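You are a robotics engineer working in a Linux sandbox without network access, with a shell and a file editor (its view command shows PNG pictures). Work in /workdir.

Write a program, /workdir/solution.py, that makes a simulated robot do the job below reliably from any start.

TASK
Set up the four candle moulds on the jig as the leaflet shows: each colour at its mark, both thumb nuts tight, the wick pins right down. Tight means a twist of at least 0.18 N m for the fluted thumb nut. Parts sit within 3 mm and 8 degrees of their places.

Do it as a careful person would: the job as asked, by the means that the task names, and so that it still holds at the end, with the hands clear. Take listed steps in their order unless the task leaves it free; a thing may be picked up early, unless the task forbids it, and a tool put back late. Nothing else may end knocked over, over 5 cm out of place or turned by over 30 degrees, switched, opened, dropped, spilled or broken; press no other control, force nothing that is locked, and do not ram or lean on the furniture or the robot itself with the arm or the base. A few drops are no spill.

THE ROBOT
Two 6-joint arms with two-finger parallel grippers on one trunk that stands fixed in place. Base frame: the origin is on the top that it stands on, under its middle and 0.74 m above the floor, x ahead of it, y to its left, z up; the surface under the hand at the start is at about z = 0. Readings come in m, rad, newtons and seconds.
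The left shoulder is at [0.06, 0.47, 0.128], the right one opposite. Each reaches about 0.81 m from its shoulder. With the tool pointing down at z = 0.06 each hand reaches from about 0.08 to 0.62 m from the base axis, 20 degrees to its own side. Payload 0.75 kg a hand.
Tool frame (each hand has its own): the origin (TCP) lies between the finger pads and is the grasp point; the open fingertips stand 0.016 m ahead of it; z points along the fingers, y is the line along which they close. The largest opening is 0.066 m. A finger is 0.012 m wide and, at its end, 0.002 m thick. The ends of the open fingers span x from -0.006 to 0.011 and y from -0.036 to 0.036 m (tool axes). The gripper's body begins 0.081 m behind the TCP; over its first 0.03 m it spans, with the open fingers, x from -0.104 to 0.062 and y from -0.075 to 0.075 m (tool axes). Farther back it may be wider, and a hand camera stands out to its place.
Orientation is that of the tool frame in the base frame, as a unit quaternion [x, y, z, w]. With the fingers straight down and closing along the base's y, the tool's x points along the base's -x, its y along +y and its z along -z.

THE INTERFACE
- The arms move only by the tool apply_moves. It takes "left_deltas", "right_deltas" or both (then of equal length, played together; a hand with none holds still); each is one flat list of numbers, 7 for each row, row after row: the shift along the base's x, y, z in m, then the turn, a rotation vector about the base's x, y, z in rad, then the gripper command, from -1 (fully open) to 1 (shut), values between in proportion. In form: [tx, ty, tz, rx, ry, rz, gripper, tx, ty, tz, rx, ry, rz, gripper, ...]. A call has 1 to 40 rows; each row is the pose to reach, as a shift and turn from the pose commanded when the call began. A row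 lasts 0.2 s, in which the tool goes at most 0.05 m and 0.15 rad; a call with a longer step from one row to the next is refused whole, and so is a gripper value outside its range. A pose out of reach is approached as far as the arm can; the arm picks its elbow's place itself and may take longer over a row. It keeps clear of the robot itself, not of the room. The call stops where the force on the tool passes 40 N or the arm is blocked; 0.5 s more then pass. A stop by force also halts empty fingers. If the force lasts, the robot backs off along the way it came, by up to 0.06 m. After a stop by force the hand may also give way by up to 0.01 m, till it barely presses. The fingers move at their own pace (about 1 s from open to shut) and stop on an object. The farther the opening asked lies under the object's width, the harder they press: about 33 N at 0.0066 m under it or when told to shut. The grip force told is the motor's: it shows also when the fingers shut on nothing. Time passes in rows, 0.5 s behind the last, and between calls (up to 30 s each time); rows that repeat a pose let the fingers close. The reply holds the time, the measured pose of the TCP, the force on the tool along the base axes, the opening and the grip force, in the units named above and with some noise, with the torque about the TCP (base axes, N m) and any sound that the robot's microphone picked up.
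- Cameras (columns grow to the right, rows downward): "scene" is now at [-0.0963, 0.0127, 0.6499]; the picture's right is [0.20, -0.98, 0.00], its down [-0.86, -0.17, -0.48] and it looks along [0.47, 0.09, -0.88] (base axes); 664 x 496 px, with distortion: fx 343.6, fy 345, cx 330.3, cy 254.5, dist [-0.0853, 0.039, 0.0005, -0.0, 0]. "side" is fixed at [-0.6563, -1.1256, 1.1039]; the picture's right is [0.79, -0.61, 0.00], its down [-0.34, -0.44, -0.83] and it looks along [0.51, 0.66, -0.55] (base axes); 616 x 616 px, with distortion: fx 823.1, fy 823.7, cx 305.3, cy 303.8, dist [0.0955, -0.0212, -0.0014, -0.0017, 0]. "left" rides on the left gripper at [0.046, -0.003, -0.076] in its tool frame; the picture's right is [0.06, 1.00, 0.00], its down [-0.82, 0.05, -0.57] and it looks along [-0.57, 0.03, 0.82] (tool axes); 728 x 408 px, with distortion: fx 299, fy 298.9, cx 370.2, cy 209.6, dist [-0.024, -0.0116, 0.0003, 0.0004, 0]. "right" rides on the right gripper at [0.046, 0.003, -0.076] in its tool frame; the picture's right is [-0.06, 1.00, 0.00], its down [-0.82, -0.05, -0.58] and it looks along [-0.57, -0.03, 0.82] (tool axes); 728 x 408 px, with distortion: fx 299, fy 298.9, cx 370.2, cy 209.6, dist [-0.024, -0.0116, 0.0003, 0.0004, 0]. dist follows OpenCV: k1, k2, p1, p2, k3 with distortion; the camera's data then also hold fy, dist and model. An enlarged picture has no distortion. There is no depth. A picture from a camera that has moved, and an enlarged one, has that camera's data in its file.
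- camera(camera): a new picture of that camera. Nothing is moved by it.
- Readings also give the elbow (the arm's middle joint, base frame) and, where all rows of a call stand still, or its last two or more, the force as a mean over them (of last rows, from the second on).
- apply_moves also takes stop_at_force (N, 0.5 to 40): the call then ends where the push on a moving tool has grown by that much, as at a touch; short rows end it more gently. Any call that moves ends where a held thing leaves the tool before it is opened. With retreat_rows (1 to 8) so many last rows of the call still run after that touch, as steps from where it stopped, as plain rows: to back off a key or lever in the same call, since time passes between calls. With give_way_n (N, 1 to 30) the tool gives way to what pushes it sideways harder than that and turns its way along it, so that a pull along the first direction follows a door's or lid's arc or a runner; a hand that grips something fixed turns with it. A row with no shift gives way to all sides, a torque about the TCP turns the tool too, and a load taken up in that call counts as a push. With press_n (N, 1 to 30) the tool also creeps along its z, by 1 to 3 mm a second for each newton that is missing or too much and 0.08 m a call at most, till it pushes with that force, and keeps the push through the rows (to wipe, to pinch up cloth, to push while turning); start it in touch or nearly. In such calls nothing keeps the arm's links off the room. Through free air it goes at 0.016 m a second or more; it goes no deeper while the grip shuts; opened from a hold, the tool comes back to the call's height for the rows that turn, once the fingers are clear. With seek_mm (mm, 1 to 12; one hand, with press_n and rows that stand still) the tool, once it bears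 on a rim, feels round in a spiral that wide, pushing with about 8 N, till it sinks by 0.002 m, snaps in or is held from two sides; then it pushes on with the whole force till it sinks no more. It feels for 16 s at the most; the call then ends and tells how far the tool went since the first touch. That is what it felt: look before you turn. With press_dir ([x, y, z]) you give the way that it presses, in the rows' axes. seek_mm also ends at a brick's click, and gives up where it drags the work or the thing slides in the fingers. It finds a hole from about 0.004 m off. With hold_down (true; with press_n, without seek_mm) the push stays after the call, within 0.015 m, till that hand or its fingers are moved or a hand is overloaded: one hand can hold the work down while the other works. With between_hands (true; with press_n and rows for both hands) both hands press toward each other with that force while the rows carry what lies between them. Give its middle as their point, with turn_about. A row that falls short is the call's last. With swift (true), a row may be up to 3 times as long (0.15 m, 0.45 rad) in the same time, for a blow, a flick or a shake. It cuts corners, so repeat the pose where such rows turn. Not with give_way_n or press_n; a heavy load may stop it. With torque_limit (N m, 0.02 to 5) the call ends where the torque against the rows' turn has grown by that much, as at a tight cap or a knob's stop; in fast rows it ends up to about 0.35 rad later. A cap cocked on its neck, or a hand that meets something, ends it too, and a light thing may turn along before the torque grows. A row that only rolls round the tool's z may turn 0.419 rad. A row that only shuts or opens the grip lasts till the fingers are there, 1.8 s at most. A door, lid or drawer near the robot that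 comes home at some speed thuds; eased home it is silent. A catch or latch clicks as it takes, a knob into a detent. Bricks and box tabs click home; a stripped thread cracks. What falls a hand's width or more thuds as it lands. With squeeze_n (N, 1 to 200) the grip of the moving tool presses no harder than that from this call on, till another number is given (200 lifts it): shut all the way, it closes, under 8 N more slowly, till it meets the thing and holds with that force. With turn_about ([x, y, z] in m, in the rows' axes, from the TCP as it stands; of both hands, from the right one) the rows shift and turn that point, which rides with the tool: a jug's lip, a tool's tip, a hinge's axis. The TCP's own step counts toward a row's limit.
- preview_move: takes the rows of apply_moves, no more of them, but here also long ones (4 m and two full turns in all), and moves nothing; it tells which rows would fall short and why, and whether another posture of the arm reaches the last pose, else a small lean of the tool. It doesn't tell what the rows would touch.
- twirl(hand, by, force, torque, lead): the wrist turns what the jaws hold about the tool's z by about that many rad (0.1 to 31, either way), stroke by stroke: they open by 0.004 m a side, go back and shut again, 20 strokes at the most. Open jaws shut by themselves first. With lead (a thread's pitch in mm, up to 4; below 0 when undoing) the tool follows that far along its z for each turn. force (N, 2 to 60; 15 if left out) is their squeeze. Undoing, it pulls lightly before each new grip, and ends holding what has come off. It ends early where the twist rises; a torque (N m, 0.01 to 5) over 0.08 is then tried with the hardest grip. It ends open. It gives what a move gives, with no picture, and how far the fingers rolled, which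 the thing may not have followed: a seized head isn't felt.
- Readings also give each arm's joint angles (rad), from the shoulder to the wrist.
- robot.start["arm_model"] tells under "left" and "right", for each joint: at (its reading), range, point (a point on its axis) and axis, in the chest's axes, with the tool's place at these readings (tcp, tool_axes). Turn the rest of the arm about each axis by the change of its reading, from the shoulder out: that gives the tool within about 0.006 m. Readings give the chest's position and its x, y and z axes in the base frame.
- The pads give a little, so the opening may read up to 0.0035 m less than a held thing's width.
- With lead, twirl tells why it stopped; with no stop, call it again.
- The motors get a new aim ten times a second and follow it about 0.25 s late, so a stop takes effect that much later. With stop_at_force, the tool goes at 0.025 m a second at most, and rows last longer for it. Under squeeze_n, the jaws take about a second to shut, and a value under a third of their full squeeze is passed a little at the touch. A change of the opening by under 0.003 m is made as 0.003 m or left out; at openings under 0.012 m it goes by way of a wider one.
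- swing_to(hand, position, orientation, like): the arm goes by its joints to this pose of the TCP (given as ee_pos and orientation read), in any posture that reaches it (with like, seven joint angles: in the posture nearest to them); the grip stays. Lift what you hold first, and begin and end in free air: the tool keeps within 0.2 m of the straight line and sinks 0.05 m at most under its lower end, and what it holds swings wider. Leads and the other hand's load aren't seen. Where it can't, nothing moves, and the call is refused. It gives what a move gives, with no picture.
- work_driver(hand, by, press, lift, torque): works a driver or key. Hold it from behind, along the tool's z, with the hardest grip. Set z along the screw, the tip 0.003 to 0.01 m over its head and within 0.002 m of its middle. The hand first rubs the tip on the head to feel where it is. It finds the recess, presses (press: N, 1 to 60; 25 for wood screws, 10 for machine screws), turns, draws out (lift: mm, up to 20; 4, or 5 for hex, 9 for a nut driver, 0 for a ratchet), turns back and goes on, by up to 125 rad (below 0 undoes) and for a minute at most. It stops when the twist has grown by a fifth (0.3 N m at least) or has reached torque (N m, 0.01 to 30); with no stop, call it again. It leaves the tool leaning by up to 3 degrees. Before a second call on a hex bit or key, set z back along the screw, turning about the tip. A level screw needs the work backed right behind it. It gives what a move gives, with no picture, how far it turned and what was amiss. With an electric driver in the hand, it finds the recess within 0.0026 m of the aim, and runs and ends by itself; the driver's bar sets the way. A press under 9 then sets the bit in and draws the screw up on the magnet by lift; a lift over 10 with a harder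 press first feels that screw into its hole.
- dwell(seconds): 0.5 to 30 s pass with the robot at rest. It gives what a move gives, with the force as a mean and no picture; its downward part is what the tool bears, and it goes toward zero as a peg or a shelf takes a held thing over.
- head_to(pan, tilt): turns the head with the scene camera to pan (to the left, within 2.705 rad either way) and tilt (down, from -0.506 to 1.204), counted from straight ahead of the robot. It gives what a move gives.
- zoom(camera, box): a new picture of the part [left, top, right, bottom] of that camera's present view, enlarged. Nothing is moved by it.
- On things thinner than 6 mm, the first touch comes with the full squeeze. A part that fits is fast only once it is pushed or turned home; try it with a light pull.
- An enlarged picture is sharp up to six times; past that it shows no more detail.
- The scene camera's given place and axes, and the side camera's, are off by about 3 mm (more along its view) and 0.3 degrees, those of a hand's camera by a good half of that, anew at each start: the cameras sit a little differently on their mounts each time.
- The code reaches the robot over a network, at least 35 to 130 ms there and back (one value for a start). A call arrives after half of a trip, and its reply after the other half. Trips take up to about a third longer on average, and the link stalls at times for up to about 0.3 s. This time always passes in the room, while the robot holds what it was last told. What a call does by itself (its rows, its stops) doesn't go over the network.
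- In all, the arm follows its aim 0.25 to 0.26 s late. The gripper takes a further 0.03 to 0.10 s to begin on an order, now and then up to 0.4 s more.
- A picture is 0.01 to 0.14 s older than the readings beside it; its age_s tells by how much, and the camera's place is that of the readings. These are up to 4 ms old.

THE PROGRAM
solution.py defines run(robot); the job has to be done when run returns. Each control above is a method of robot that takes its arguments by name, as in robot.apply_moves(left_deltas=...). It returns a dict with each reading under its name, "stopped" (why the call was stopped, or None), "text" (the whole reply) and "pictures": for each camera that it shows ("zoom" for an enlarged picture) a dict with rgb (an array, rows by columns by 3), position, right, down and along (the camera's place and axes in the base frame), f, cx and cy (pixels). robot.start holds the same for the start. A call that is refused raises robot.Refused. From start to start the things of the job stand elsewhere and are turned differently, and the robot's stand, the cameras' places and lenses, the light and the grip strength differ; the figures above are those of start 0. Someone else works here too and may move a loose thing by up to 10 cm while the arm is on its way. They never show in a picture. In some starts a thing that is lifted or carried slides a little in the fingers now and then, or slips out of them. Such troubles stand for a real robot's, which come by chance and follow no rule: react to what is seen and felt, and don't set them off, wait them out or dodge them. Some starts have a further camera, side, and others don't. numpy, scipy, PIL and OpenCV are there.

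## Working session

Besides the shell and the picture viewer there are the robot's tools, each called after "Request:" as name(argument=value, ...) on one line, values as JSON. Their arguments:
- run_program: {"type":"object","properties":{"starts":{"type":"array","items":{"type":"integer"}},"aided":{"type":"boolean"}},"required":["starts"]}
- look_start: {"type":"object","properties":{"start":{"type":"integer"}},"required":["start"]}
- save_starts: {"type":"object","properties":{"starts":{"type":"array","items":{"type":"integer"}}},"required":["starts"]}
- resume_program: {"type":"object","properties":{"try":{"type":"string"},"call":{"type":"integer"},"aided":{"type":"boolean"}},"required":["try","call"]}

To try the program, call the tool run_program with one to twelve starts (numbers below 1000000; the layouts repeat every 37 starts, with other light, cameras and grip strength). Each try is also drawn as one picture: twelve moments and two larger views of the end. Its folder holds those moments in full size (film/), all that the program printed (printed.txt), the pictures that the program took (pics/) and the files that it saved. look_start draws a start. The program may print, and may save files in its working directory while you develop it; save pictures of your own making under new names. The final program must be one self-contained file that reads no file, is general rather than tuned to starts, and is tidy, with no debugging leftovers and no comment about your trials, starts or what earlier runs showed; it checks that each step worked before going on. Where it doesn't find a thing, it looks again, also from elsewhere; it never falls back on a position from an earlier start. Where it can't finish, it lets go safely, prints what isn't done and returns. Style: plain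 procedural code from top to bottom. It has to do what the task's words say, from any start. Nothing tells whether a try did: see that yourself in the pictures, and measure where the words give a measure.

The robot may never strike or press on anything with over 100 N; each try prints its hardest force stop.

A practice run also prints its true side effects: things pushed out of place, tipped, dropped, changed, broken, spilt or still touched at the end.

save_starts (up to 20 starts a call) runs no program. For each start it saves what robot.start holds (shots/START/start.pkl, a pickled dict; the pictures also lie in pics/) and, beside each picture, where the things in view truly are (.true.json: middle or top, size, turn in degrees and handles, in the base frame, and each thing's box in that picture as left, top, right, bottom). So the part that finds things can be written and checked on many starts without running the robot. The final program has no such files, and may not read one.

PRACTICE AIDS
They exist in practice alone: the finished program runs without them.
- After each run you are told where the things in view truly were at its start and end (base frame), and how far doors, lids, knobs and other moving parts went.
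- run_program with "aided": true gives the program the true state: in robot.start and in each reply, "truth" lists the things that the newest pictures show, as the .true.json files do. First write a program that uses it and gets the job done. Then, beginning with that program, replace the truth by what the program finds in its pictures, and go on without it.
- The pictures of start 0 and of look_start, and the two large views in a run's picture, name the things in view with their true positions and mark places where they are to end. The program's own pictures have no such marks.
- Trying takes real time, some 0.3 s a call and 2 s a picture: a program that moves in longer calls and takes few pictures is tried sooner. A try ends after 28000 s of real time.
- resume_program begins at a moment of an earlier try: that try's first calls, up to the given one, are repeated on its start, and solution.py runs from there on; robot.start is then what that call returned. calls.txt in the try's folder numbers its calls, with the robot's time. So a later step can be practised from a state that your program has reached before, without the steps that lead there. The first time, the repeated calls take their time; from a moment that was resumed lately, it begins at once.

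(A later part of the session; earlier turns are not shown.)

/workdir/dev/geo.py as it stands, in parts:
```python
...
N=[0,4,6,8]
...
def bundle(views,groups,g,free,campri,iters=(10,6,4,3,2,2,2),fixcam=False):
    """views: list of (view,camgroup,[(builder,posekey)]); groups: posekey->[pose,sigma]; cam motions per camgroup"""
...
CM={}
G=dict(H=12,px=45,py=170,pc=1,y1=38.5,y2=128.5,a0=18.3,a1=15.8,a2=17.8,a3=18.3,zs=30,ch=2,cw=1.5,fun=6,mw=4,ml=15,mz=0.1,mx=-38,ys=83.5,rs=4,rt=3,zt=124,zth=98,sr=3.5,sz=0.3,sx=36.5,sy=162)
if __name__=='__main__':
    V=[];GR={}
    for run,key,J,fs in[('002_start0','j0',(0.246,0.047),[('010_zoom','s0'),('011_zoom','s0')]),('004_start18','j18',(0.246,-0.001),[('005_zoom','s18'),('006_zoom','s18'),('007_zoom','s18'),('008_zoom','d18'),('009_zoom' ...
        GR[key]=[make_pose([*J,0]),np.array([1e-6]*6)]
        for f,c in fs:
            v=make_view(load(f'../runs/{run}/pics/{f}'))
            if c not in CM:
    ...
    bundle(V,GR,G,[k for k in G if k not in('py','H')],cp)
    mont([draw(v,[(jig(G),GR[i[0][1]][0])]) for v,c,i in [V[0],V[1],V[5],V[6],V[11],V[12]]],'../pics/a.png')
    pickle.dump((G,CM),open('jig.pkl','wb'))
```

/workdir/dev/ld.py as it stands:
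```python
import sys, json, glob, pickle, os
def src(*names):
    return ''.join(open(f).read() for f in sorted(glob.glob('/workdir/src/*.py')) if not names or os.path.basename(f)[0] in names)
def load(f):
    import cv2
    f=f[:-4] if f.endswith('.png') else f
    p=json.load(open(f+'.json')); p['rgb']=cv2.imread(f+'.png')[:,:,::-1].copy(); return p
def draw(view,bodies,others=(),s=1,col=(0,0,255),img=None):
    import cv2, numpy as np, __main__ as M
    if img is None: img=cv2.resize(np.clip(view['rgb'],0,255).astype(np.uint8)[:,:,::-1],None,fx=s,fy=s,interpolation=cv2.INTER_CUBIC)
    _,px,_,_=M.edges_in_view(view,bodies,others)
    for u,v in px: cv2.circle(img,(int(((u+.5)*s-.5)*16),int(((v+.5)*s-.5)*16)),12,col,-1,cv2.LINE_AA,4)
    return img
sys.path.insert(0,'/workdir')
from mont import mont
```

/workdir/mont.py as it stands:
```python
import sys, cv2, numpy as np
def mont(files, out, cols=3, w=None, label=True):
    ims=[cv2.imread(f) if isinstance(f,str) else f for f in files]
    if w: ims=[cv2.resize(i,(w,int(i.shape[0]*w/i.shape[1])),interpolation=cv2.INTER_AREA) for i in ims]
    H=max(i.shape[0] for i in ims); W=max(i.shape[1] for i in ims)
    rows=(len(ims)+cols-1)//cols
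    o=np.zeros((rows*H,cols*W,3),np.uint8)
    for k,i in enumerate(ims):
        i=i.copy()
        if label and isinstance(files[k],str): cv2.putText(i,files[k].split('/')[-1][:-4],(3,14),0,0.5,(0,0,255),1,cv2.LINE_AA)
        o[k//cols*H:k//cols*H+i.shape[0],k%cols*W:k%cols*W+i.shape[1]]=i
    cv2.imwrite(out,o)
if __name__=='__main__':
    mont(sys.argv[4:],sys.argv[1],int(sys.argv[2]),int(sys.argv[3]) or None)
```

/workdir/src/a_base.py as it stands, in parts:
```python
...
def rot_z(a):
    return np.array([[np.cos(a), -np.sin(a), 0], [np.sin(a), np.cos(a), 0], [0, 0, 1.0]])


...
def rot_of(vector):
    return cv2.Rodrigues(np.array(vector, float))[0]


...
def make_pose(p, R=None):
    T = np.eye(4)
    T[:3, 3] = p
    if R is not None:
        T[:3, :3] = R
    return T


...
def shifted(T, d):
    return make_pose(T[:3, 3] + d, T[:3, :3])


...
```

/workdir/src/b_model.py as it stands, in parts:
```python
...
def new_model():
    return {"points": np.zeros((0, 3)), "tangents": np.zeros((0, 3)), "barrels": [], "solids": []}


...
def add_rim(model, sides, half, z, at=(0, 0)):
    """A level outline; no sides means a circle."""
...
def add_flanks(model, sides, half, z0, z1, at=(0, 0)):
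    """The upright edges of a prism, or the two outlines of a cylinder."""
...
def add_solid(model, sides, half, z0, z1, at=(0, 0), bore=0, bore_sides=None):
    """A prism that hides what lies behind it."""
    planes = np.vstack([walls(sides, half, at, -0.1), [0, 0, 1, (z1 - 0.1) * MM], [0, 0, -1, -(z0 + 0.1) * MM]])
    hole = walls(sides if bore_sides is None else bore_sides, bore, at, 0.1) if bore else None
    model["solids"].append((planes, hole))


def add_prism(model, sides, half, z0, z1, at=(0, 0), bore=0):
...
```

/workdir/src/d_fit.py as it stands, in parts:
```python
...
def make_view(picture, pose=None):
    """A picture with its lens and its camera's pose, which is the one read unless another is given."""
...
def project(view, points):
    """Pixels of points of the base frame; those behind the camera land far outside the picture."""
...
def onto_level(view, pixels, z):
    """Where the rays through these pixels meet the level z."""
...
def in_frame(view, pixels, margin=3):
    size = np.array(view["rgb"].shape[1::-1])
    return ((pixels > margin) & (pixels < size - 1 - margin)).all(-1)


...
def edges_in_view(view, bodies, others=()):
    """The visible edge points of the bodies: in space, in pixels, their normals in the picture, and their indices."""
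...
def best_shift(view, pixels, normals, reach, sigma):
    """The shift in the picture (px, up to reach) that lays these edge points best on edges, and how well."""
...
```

View /workdir/pics/a.png

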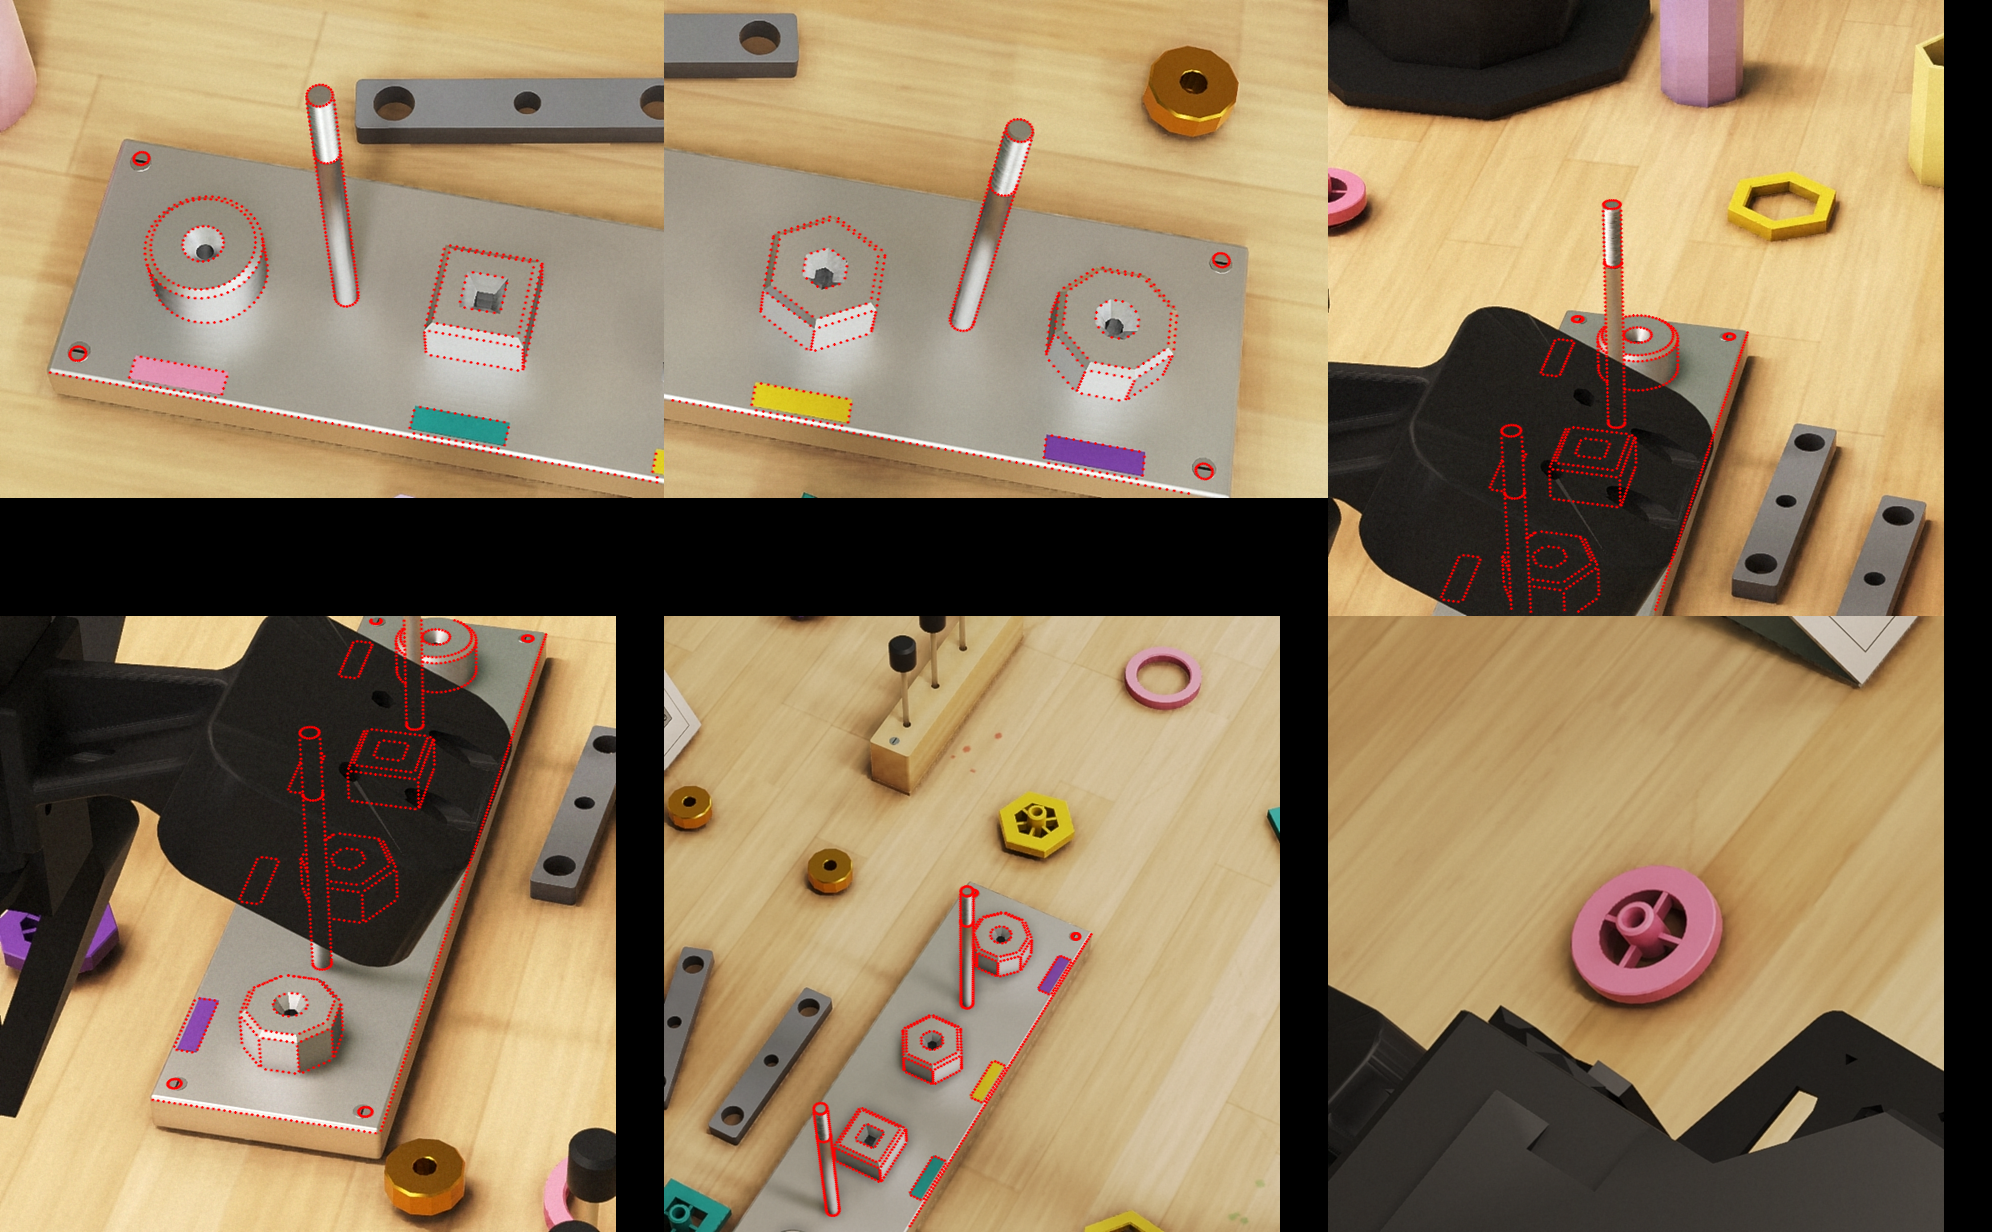

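```bash
cd /workdir/dev; cat > geo2.py <<'EOF'
from ld import *
exec(open('geo.py').read().split("if __name__")[0])
G,CM0=pickle.load(open('jig.pkl','rb'))
G.update(y1=38,y2=128,ys=83,py=169,pc=0.0,sr=3.7,sz=0.3)
_jig=jig
def jig(g):
    m=_jig(g); add_rim(m,4,(g['px'],g['py']),0); return m
def mk(kind,k):
    n=N[k]
    def seal(g):
        m=new_model(); add_prism(m,n,g['so%d'%k],0,g['sh'],bore=g['si%d'%k]); return m
    def tube(g):
        m=new_model(); add_prism(m,n,g['to%d'%k],0,g['th'],bore=g['ti%d'%k]); return m
    def cap(g):
        m=new_model(); add_prism(m,n,g['co%d'%k],g['c0'],g['c1']); m['solids'].pop()
        add_solid(m,n,g['co%d'%k],g['c0'],g['c1'],bore=g['ci%d'%k]); add_rim(m,n,g['ci%d'%k],g['c1'])
        add_solid(m,0,g['hr'],0,g['c2']-g['hc']); add_flanks(m,0,g['hr'],g['c1'],g['c2']-g['hc']); add_rim(m,0,g['hr'],g['c2']-g['hc']); add_rim(m,0,g['hr2'],g['c2']); add_rim(m,0,g['hb'],g['c2'])
        return m
    return dict(seal=seal,tube=tube,cap=cap)[kind]
def bar(g):
    m=new_model(); add_prism(m,4,(g['bl'],g['bw']),0,g['bh'])
    for x,r in((-g['bx'],g['be']),(0,g['bm']),(g['bx'],g['be'])): add_rim(m,0,r,g['bh'],(x,0))
    return m
def nut(g):
    m=new_model(); add_prism(m,12,g['na'],g['n0'],g['n1']); add_rim(m,12,g['nb'],g['n2']); add_rim(m,0,g['nh'],g['n2']); return m
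def pin(g):
    m=new_model(); add_prism(m,0,g['pr'],g['p0'],g['p1']); add_rim(m,0,g['pr2'],g['p2']); add_flanks(m,0,g['ps'],45,g['p0']); return m
for k,(s,t,c) in enumerate(zip([26.5,24,26,26.5],[22,19.5,21.5,22],[23.5,21,23,23.5])):
    G.update({'so%d'%k:s,'si%d'%k:s-7.5,'to%d'%k:t,'ti%d'%k:t-3,'co%d'%k:c,'ci%d'%k:t-8})
G.update(sh=8,th=70,c0=7,c1=14,c2=23,hr=6,hr2=5,hc=1,hb=3.5,bl=55,bw=10,bh=9,bx=45,be=7,bm=4.7,na=14.5,n0=5,n1=16,n2=17,nb=13.5,nh=4.2,pr=9,p0=90,p1=106,p2=108,pr2=7,ps=2)
B={(kind,k):mk(kind,k) for kind in('seal','tube','cap') for k in range(4)}
V=[];GR={}
import re
def truth(s):
    return json.load(open(f'../shots/{s}/pics/000_scene.true.json'))['things']
for run,s,J,fs in[('002_start0',0,(0.24,0.05),[('%03d_zoom'%i,'s0') for i in range(10,16)]+[('002_scene','s0')]),
      ('004_start18',18,(0.24,0.0),[('%03d_zoom'%i,'s18') for i in(5,6,7,11,13,15,17,19)]+[('%03d_zoom'%i,'d18') for i in(8,9,10,14,16,20)]+[('000_side','d18'),('004_scene','s18')]),
      ('004_start12',12,(0.29,0.0),[('%03d_zoom'%i,'s12') for i in(5,6,7,11,13,15,17,19)]+[('%03d_zoom'%i,'d12') for i in(8,9,10,12,14,16,18,20)]+[('000_side','d12'),('004_scene','s12')])]:
    items=[(jig,f'j{s}')]; GR[f'j{s}']=[make_pose([*J,0]),np.array([.003,.003,1e-6,1e-6,1e-6,1e-6])]
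    for i,t in enumerate(truth(s)):
        key=f'{s}_{i}'; w=t['name'].split()
        if w[0]=='wick':
            GR[key]=[make_pose([t['centre'][0]-.002,t['centre'][1]+.001,0.0045],rot_of([.02,.025,0])),np.array([.001,.001,.0003,.01,.01,1e-6])]; items.append((pin,key)); continue
        k=['round','square','hexagonal','octagonal'].index(w[0])
        GR[key]=[make_pose([*t['centre'][:2],0],rot_z(t['yaw']*DEG)),np.array([.0003,.0003,1e-6,1e-6,1e-6,.01])]; items.append((B[w[2],k],key))
    vs=[(make_view(load(f'../runs/{run}/pics/{f}')),c) for f,c in fs]
    for v,c in vs:
        CM[c]=shifted(CM0[c],[-.006,.003 if s==0 else .001,0]); v['pose']=CM[c]@v['read']
    ex={0:[(2,bar,[(1401-1328,184),(1563-1328,156)]),(2,bar,[(1392-1328,318),(1567-1328,318)]),(2,nut,[(1925-1328,232)]),(2,nut,[(1856-1328,348)])],
        18:[(8,bar,[(481,442),(432,563)]),(13,bar,[(378,1242-1232),(312,1411-1232)]),(9,nut,[(1088-664,549)])],
        12:[(9,nut,[(830-664,865-616)]),(9,nut,[(689-664,801-616)]),(9,bar,[(811-664,1008-616),(732-664,1116-616)])]}[s]
    for j,(vi,b,px) in enumerate(ex):
        P=onto_level(vs[vi][0],px,0.009 if b is bar else 0.017); d=P[-1]-P[0]; key=f'{s}_x{j}'
        T=make_pose([*P.mean(0)[:2],0],rot_z(np.arctan2(d[1],d[0])))
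        if b is nut: T=max([T@make_pose([0,0,0],rot_z(a*DEG)) for a in range(0,30,3)],key=lambda T:best_shift(vs[vi][0],*edges_in_view(vs[vi][0],[(nut(G),T)])[1:3],3,1.0)[1])
        GR[key]=[T,np.array([.003,.003,1e-6,1e-6,1e-6,.1])]; items.append((b,key))
    for v,c in vs: V.append((v,c,[(b,k) for b,k in items if in_frame(v,project(v,GR[k][0][:3,3]),-150 if b is not jig else -900)]))
cp=np.array([.004]*3+[.006]*3)
bundle(V,GR,G,[],cp,(8,6,4))
bundle(V,GR,G,[k for k in G if k not in('y1','y2','ys','pc','sz')],cp,(6,5,4,3,2,2))
print([(k,GR[k][0][:3,3]*1000) for k in GR if k[0]=='j'])
def dd(i,box=None,s=1):
    v,c,it=V[i]; im=draw(v,[(b(G),GR[k][0]) for b,k in it],s=s)
    return im if box is None else im[box[1]*s:box[3]*s,box[0]*s:box[2]*s]
mont([dd(2,(330,150,660,400),2),dd(3,(330,100,660,350),2),dd(17,(170,190,500,440),2),dd(19,(160,195,490,445),2),dd(18,(100,50,430,300),2),dd(20,(120,20,450,270),2)],'../pics/a.png')
pickle.dump((G,CM,{k:v[0] for k,v in GR.items()}),open('all.pkl','wb'))
EOF
time python3 geo2.py
```

```text
Traceback (most recent call last):
  File "/workdir/dev/geo2.py", line 46, in <module>
    vs=[(make_view(load(f'../runs/{run}/pics/{f}')),c) for f,c in fs]
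                   ~~~~^^^^^^^^^^^^^^^^^^^^^^^^^^^
  File "/workdir/dev/ld.py", line 7, in load
    p=json.load(open(f+'.json')); p['rgb']=cv2.imread(f+'.png')[:,:,::-1].copy(); return p
                ~~~~^^^^^^^^^^^
FileNotFoundError: [Errno 2] No such file or directory: '../runs/004_start12/pics/020_zoom.json'

real	0m1.087s
user	0m1.042s
sys	0m0.213s
```

View /workdir/pics/a.png

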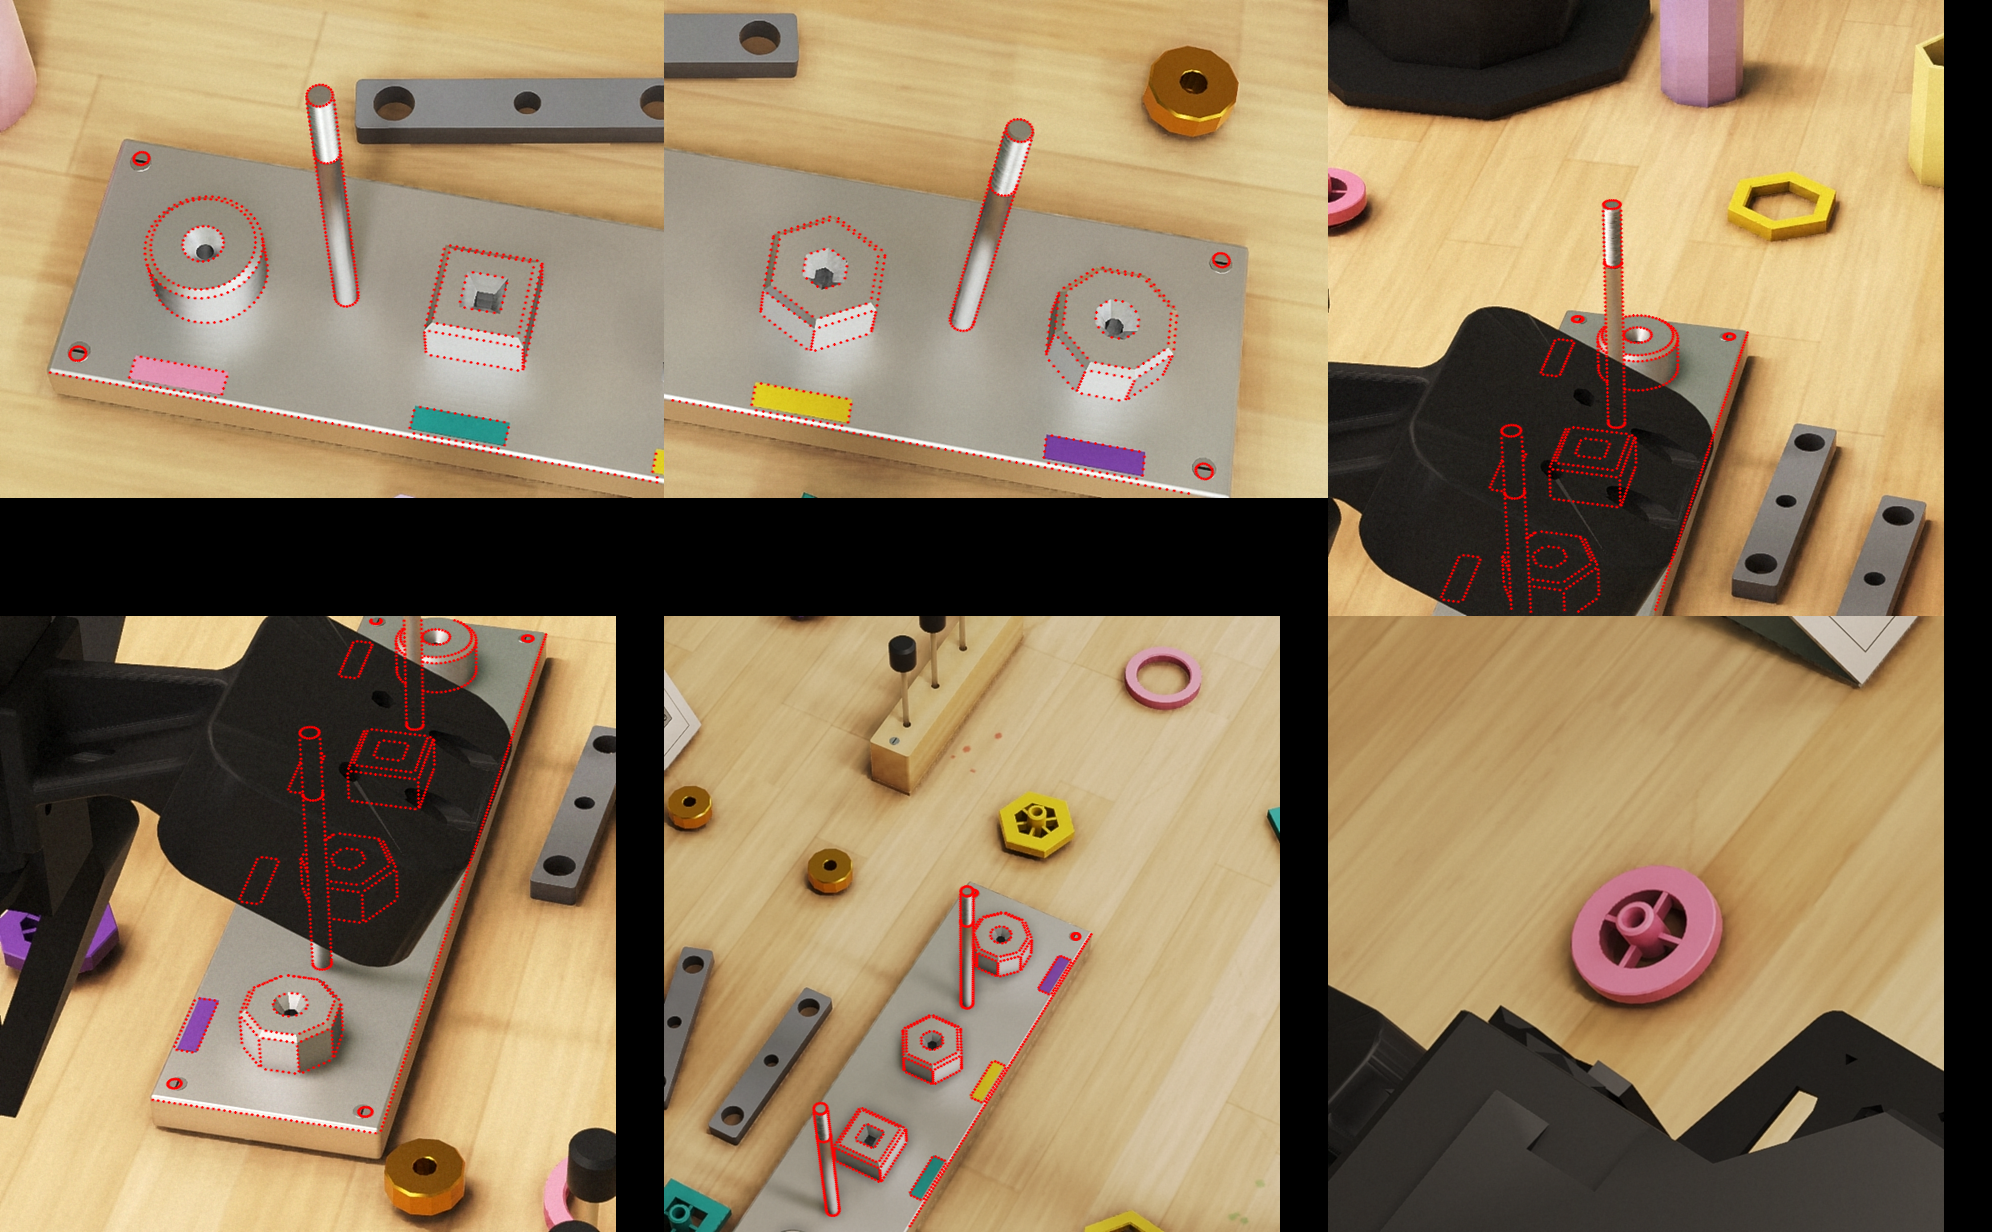

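```bash
cd /workdir/dev; ls ../runs/004_start12/pics | grep png | head -24 | tr '\n' ' '; sed -i "s/\[('%03d_zoom'%i,'s12') for i in(5,6,7,11,13,15,17,19)\]+\[('%03d_zoom'%i,'d12') for i in(8,9,10,12,14,16,18,20)\]+\[('000_side','d12'),('004_scene','s12')\]/[('%03d_zoom'%(i-1),'s12') for i in(5,6,7,11,13,15,17,19)]+[('%03d_zoom'%(i-1),'d12') for i in(8,9,10,12,14,16,18,20)]+[('000_side','d12'),('003_scene','s12')]/" geo2.py; sed -i "s/        CM\[c\]=shifted(CM0\[c\],\[-.006,.003 if s==0 else .001,0\])/        CM[c]=shifted(CM0[c],[-.006,.003 if s==0 else .001,0]) if c!='d12' else shifted(CM0[c],[-.006,.001,0])/" geo2.py; time python3 geo2.py
```

```text
000_left.png 000_right.png 000_scene.png 000_side.png 003_scene.png 004_zoom.png 005_zoom.png 006_zoom.png 007_zoom.png 008_zoom.png 009_zoom.png 010_zoom.png 011_zoom.png 012_zoom.png 013_zoom.png 014_zoom.png 015_zoom.png 016_zoom.png 017_zoom.png 018_zoom.png 019_zoom.png 021_left.png 024_left.png 026_left.png share 0.7042661839801039 {}
d12 [-0.47  0.06 -7.22 -0.02 -0.36 -0.11]
d18 [-5.65 -0.14 -9.28  0.42 -0.36  0.02]
s0 [-0.36  0.24 -5.39  0.18  0.04  0.09]
s12 [ 2.15 -9.23 -1.09  0.88 -0.06  0.27]
s18 [-10.51   2.38  -4.12  -0.48  -0.95  -0.13]
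share 0.7929482259873665 {'H': '14.55±0.03', 'px': '44.46±0.01', 'py': '169.51±0.02', 'a0': '18.41±0.02', 'a1': '15.46±0.01', 'a2': '17.46±0.02', 'a3': '17.95±0.02', 'zs': '33.38±0.04', 'ch': '1.92±0.04', 'cw': '1.98±0.02', 'fun': '6.42±0.02', 'mw': '4.00±0.02', 'ml': '14.95±0.04', 'mz': '1.17±0.06', 'mx': '-38.10±0.03', 'rs': '3.77±0.01', 'rt': '3.59±0.02', 'zt': '128.66±0.06', 'zth': '100.07±0.08', 'sr': '2.17±0.02', 'sx': '37.90±0.03', 'sy': '161.25±0.04', 'so0': '26.89±0.02', 'si0': '19.10±0.03', 'to0': '22.33±0.02', 'ti0': '18.73±0.04', 'co0': '23.87±0.02', 'ci0': '14.37±0.03', 'so1': '23.87±0.03', 'si1': '16.27±0.04', 'to1': '19.25±0.04', 'ti1': '15.83±0.08', 'co1': '20.90±0.02', 'ci1': '11.52±0.03', 'so2': '25.92±0.04', 'si2': '18.05±0.06', 'to2': '21.18±0.08', 'ti2': '17.20±0.13', 'co2': '22.90±0.02', 'ci2': '13.33±0.03', 'so3': '26.52±0.05', 'si3': '18.66±0.06', 'to3': '21.87±0.03', 'ti3': '18.38±0.05', 'co3': '23.46±0.02', 'ci3': '13.85±0.03', 'sh': '7.15±0.04', 'th': '69.03±0.07', 'c0': '6.10±0.05', 'c1': '13.15±0.04', 'c2': '22.49±0.04', 'hr': '6.23±0.02', 'hr2': '6.34±0.02', 'hc': '0.82±0.05', 'hb': '3.79±0.02', 'bl': '57.87±0.03', 'bw': '9.99±0.01', 'bh': '9.53±0.03', 'bx': '44.97±0.03', 'be': '6.82±0.02', 'bm': '4.38±0.03', 'na': '14.43±0.02', 'n0': '5.34±0.09', 'n1': '14.68±0.07', 'n2': '14.94±0.06', 'nb': '14.39±0.03', 'nh': '4.20±0.03', 'pr': '8.79±0.01', 'p0': '91.48±0.12', 'p1': '106.72±0.12', 'p2': '108.87±0.12', 'pr2': '6.95±0.02', 'ps': '1.95±0.01'}
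d12 [ 2.36  0.25 -3.81  0.04 -0.16 -0.13]
d18 [-0.89 -0.96 -1.24  0.1  -0.01  0.04]
s0 [ 2.19 -0.96 -1.86  0.21  0.36  0.13]
s12 [10.6  -1.95  4.13  0.44  0.79  0.07]
s18 [-3.41 -1.17  2.96 -0.33 -0.25  0.02]
[('j0', array([240.4 ,  49.64,   0.  ])), ('j18', array([240.31,   0.02,   0.  ])), ('j12', array([289.59,  -0.11,   0.  ]))]
real	0m57.382s
user	1m14.077s
sys	0m3.726s
```

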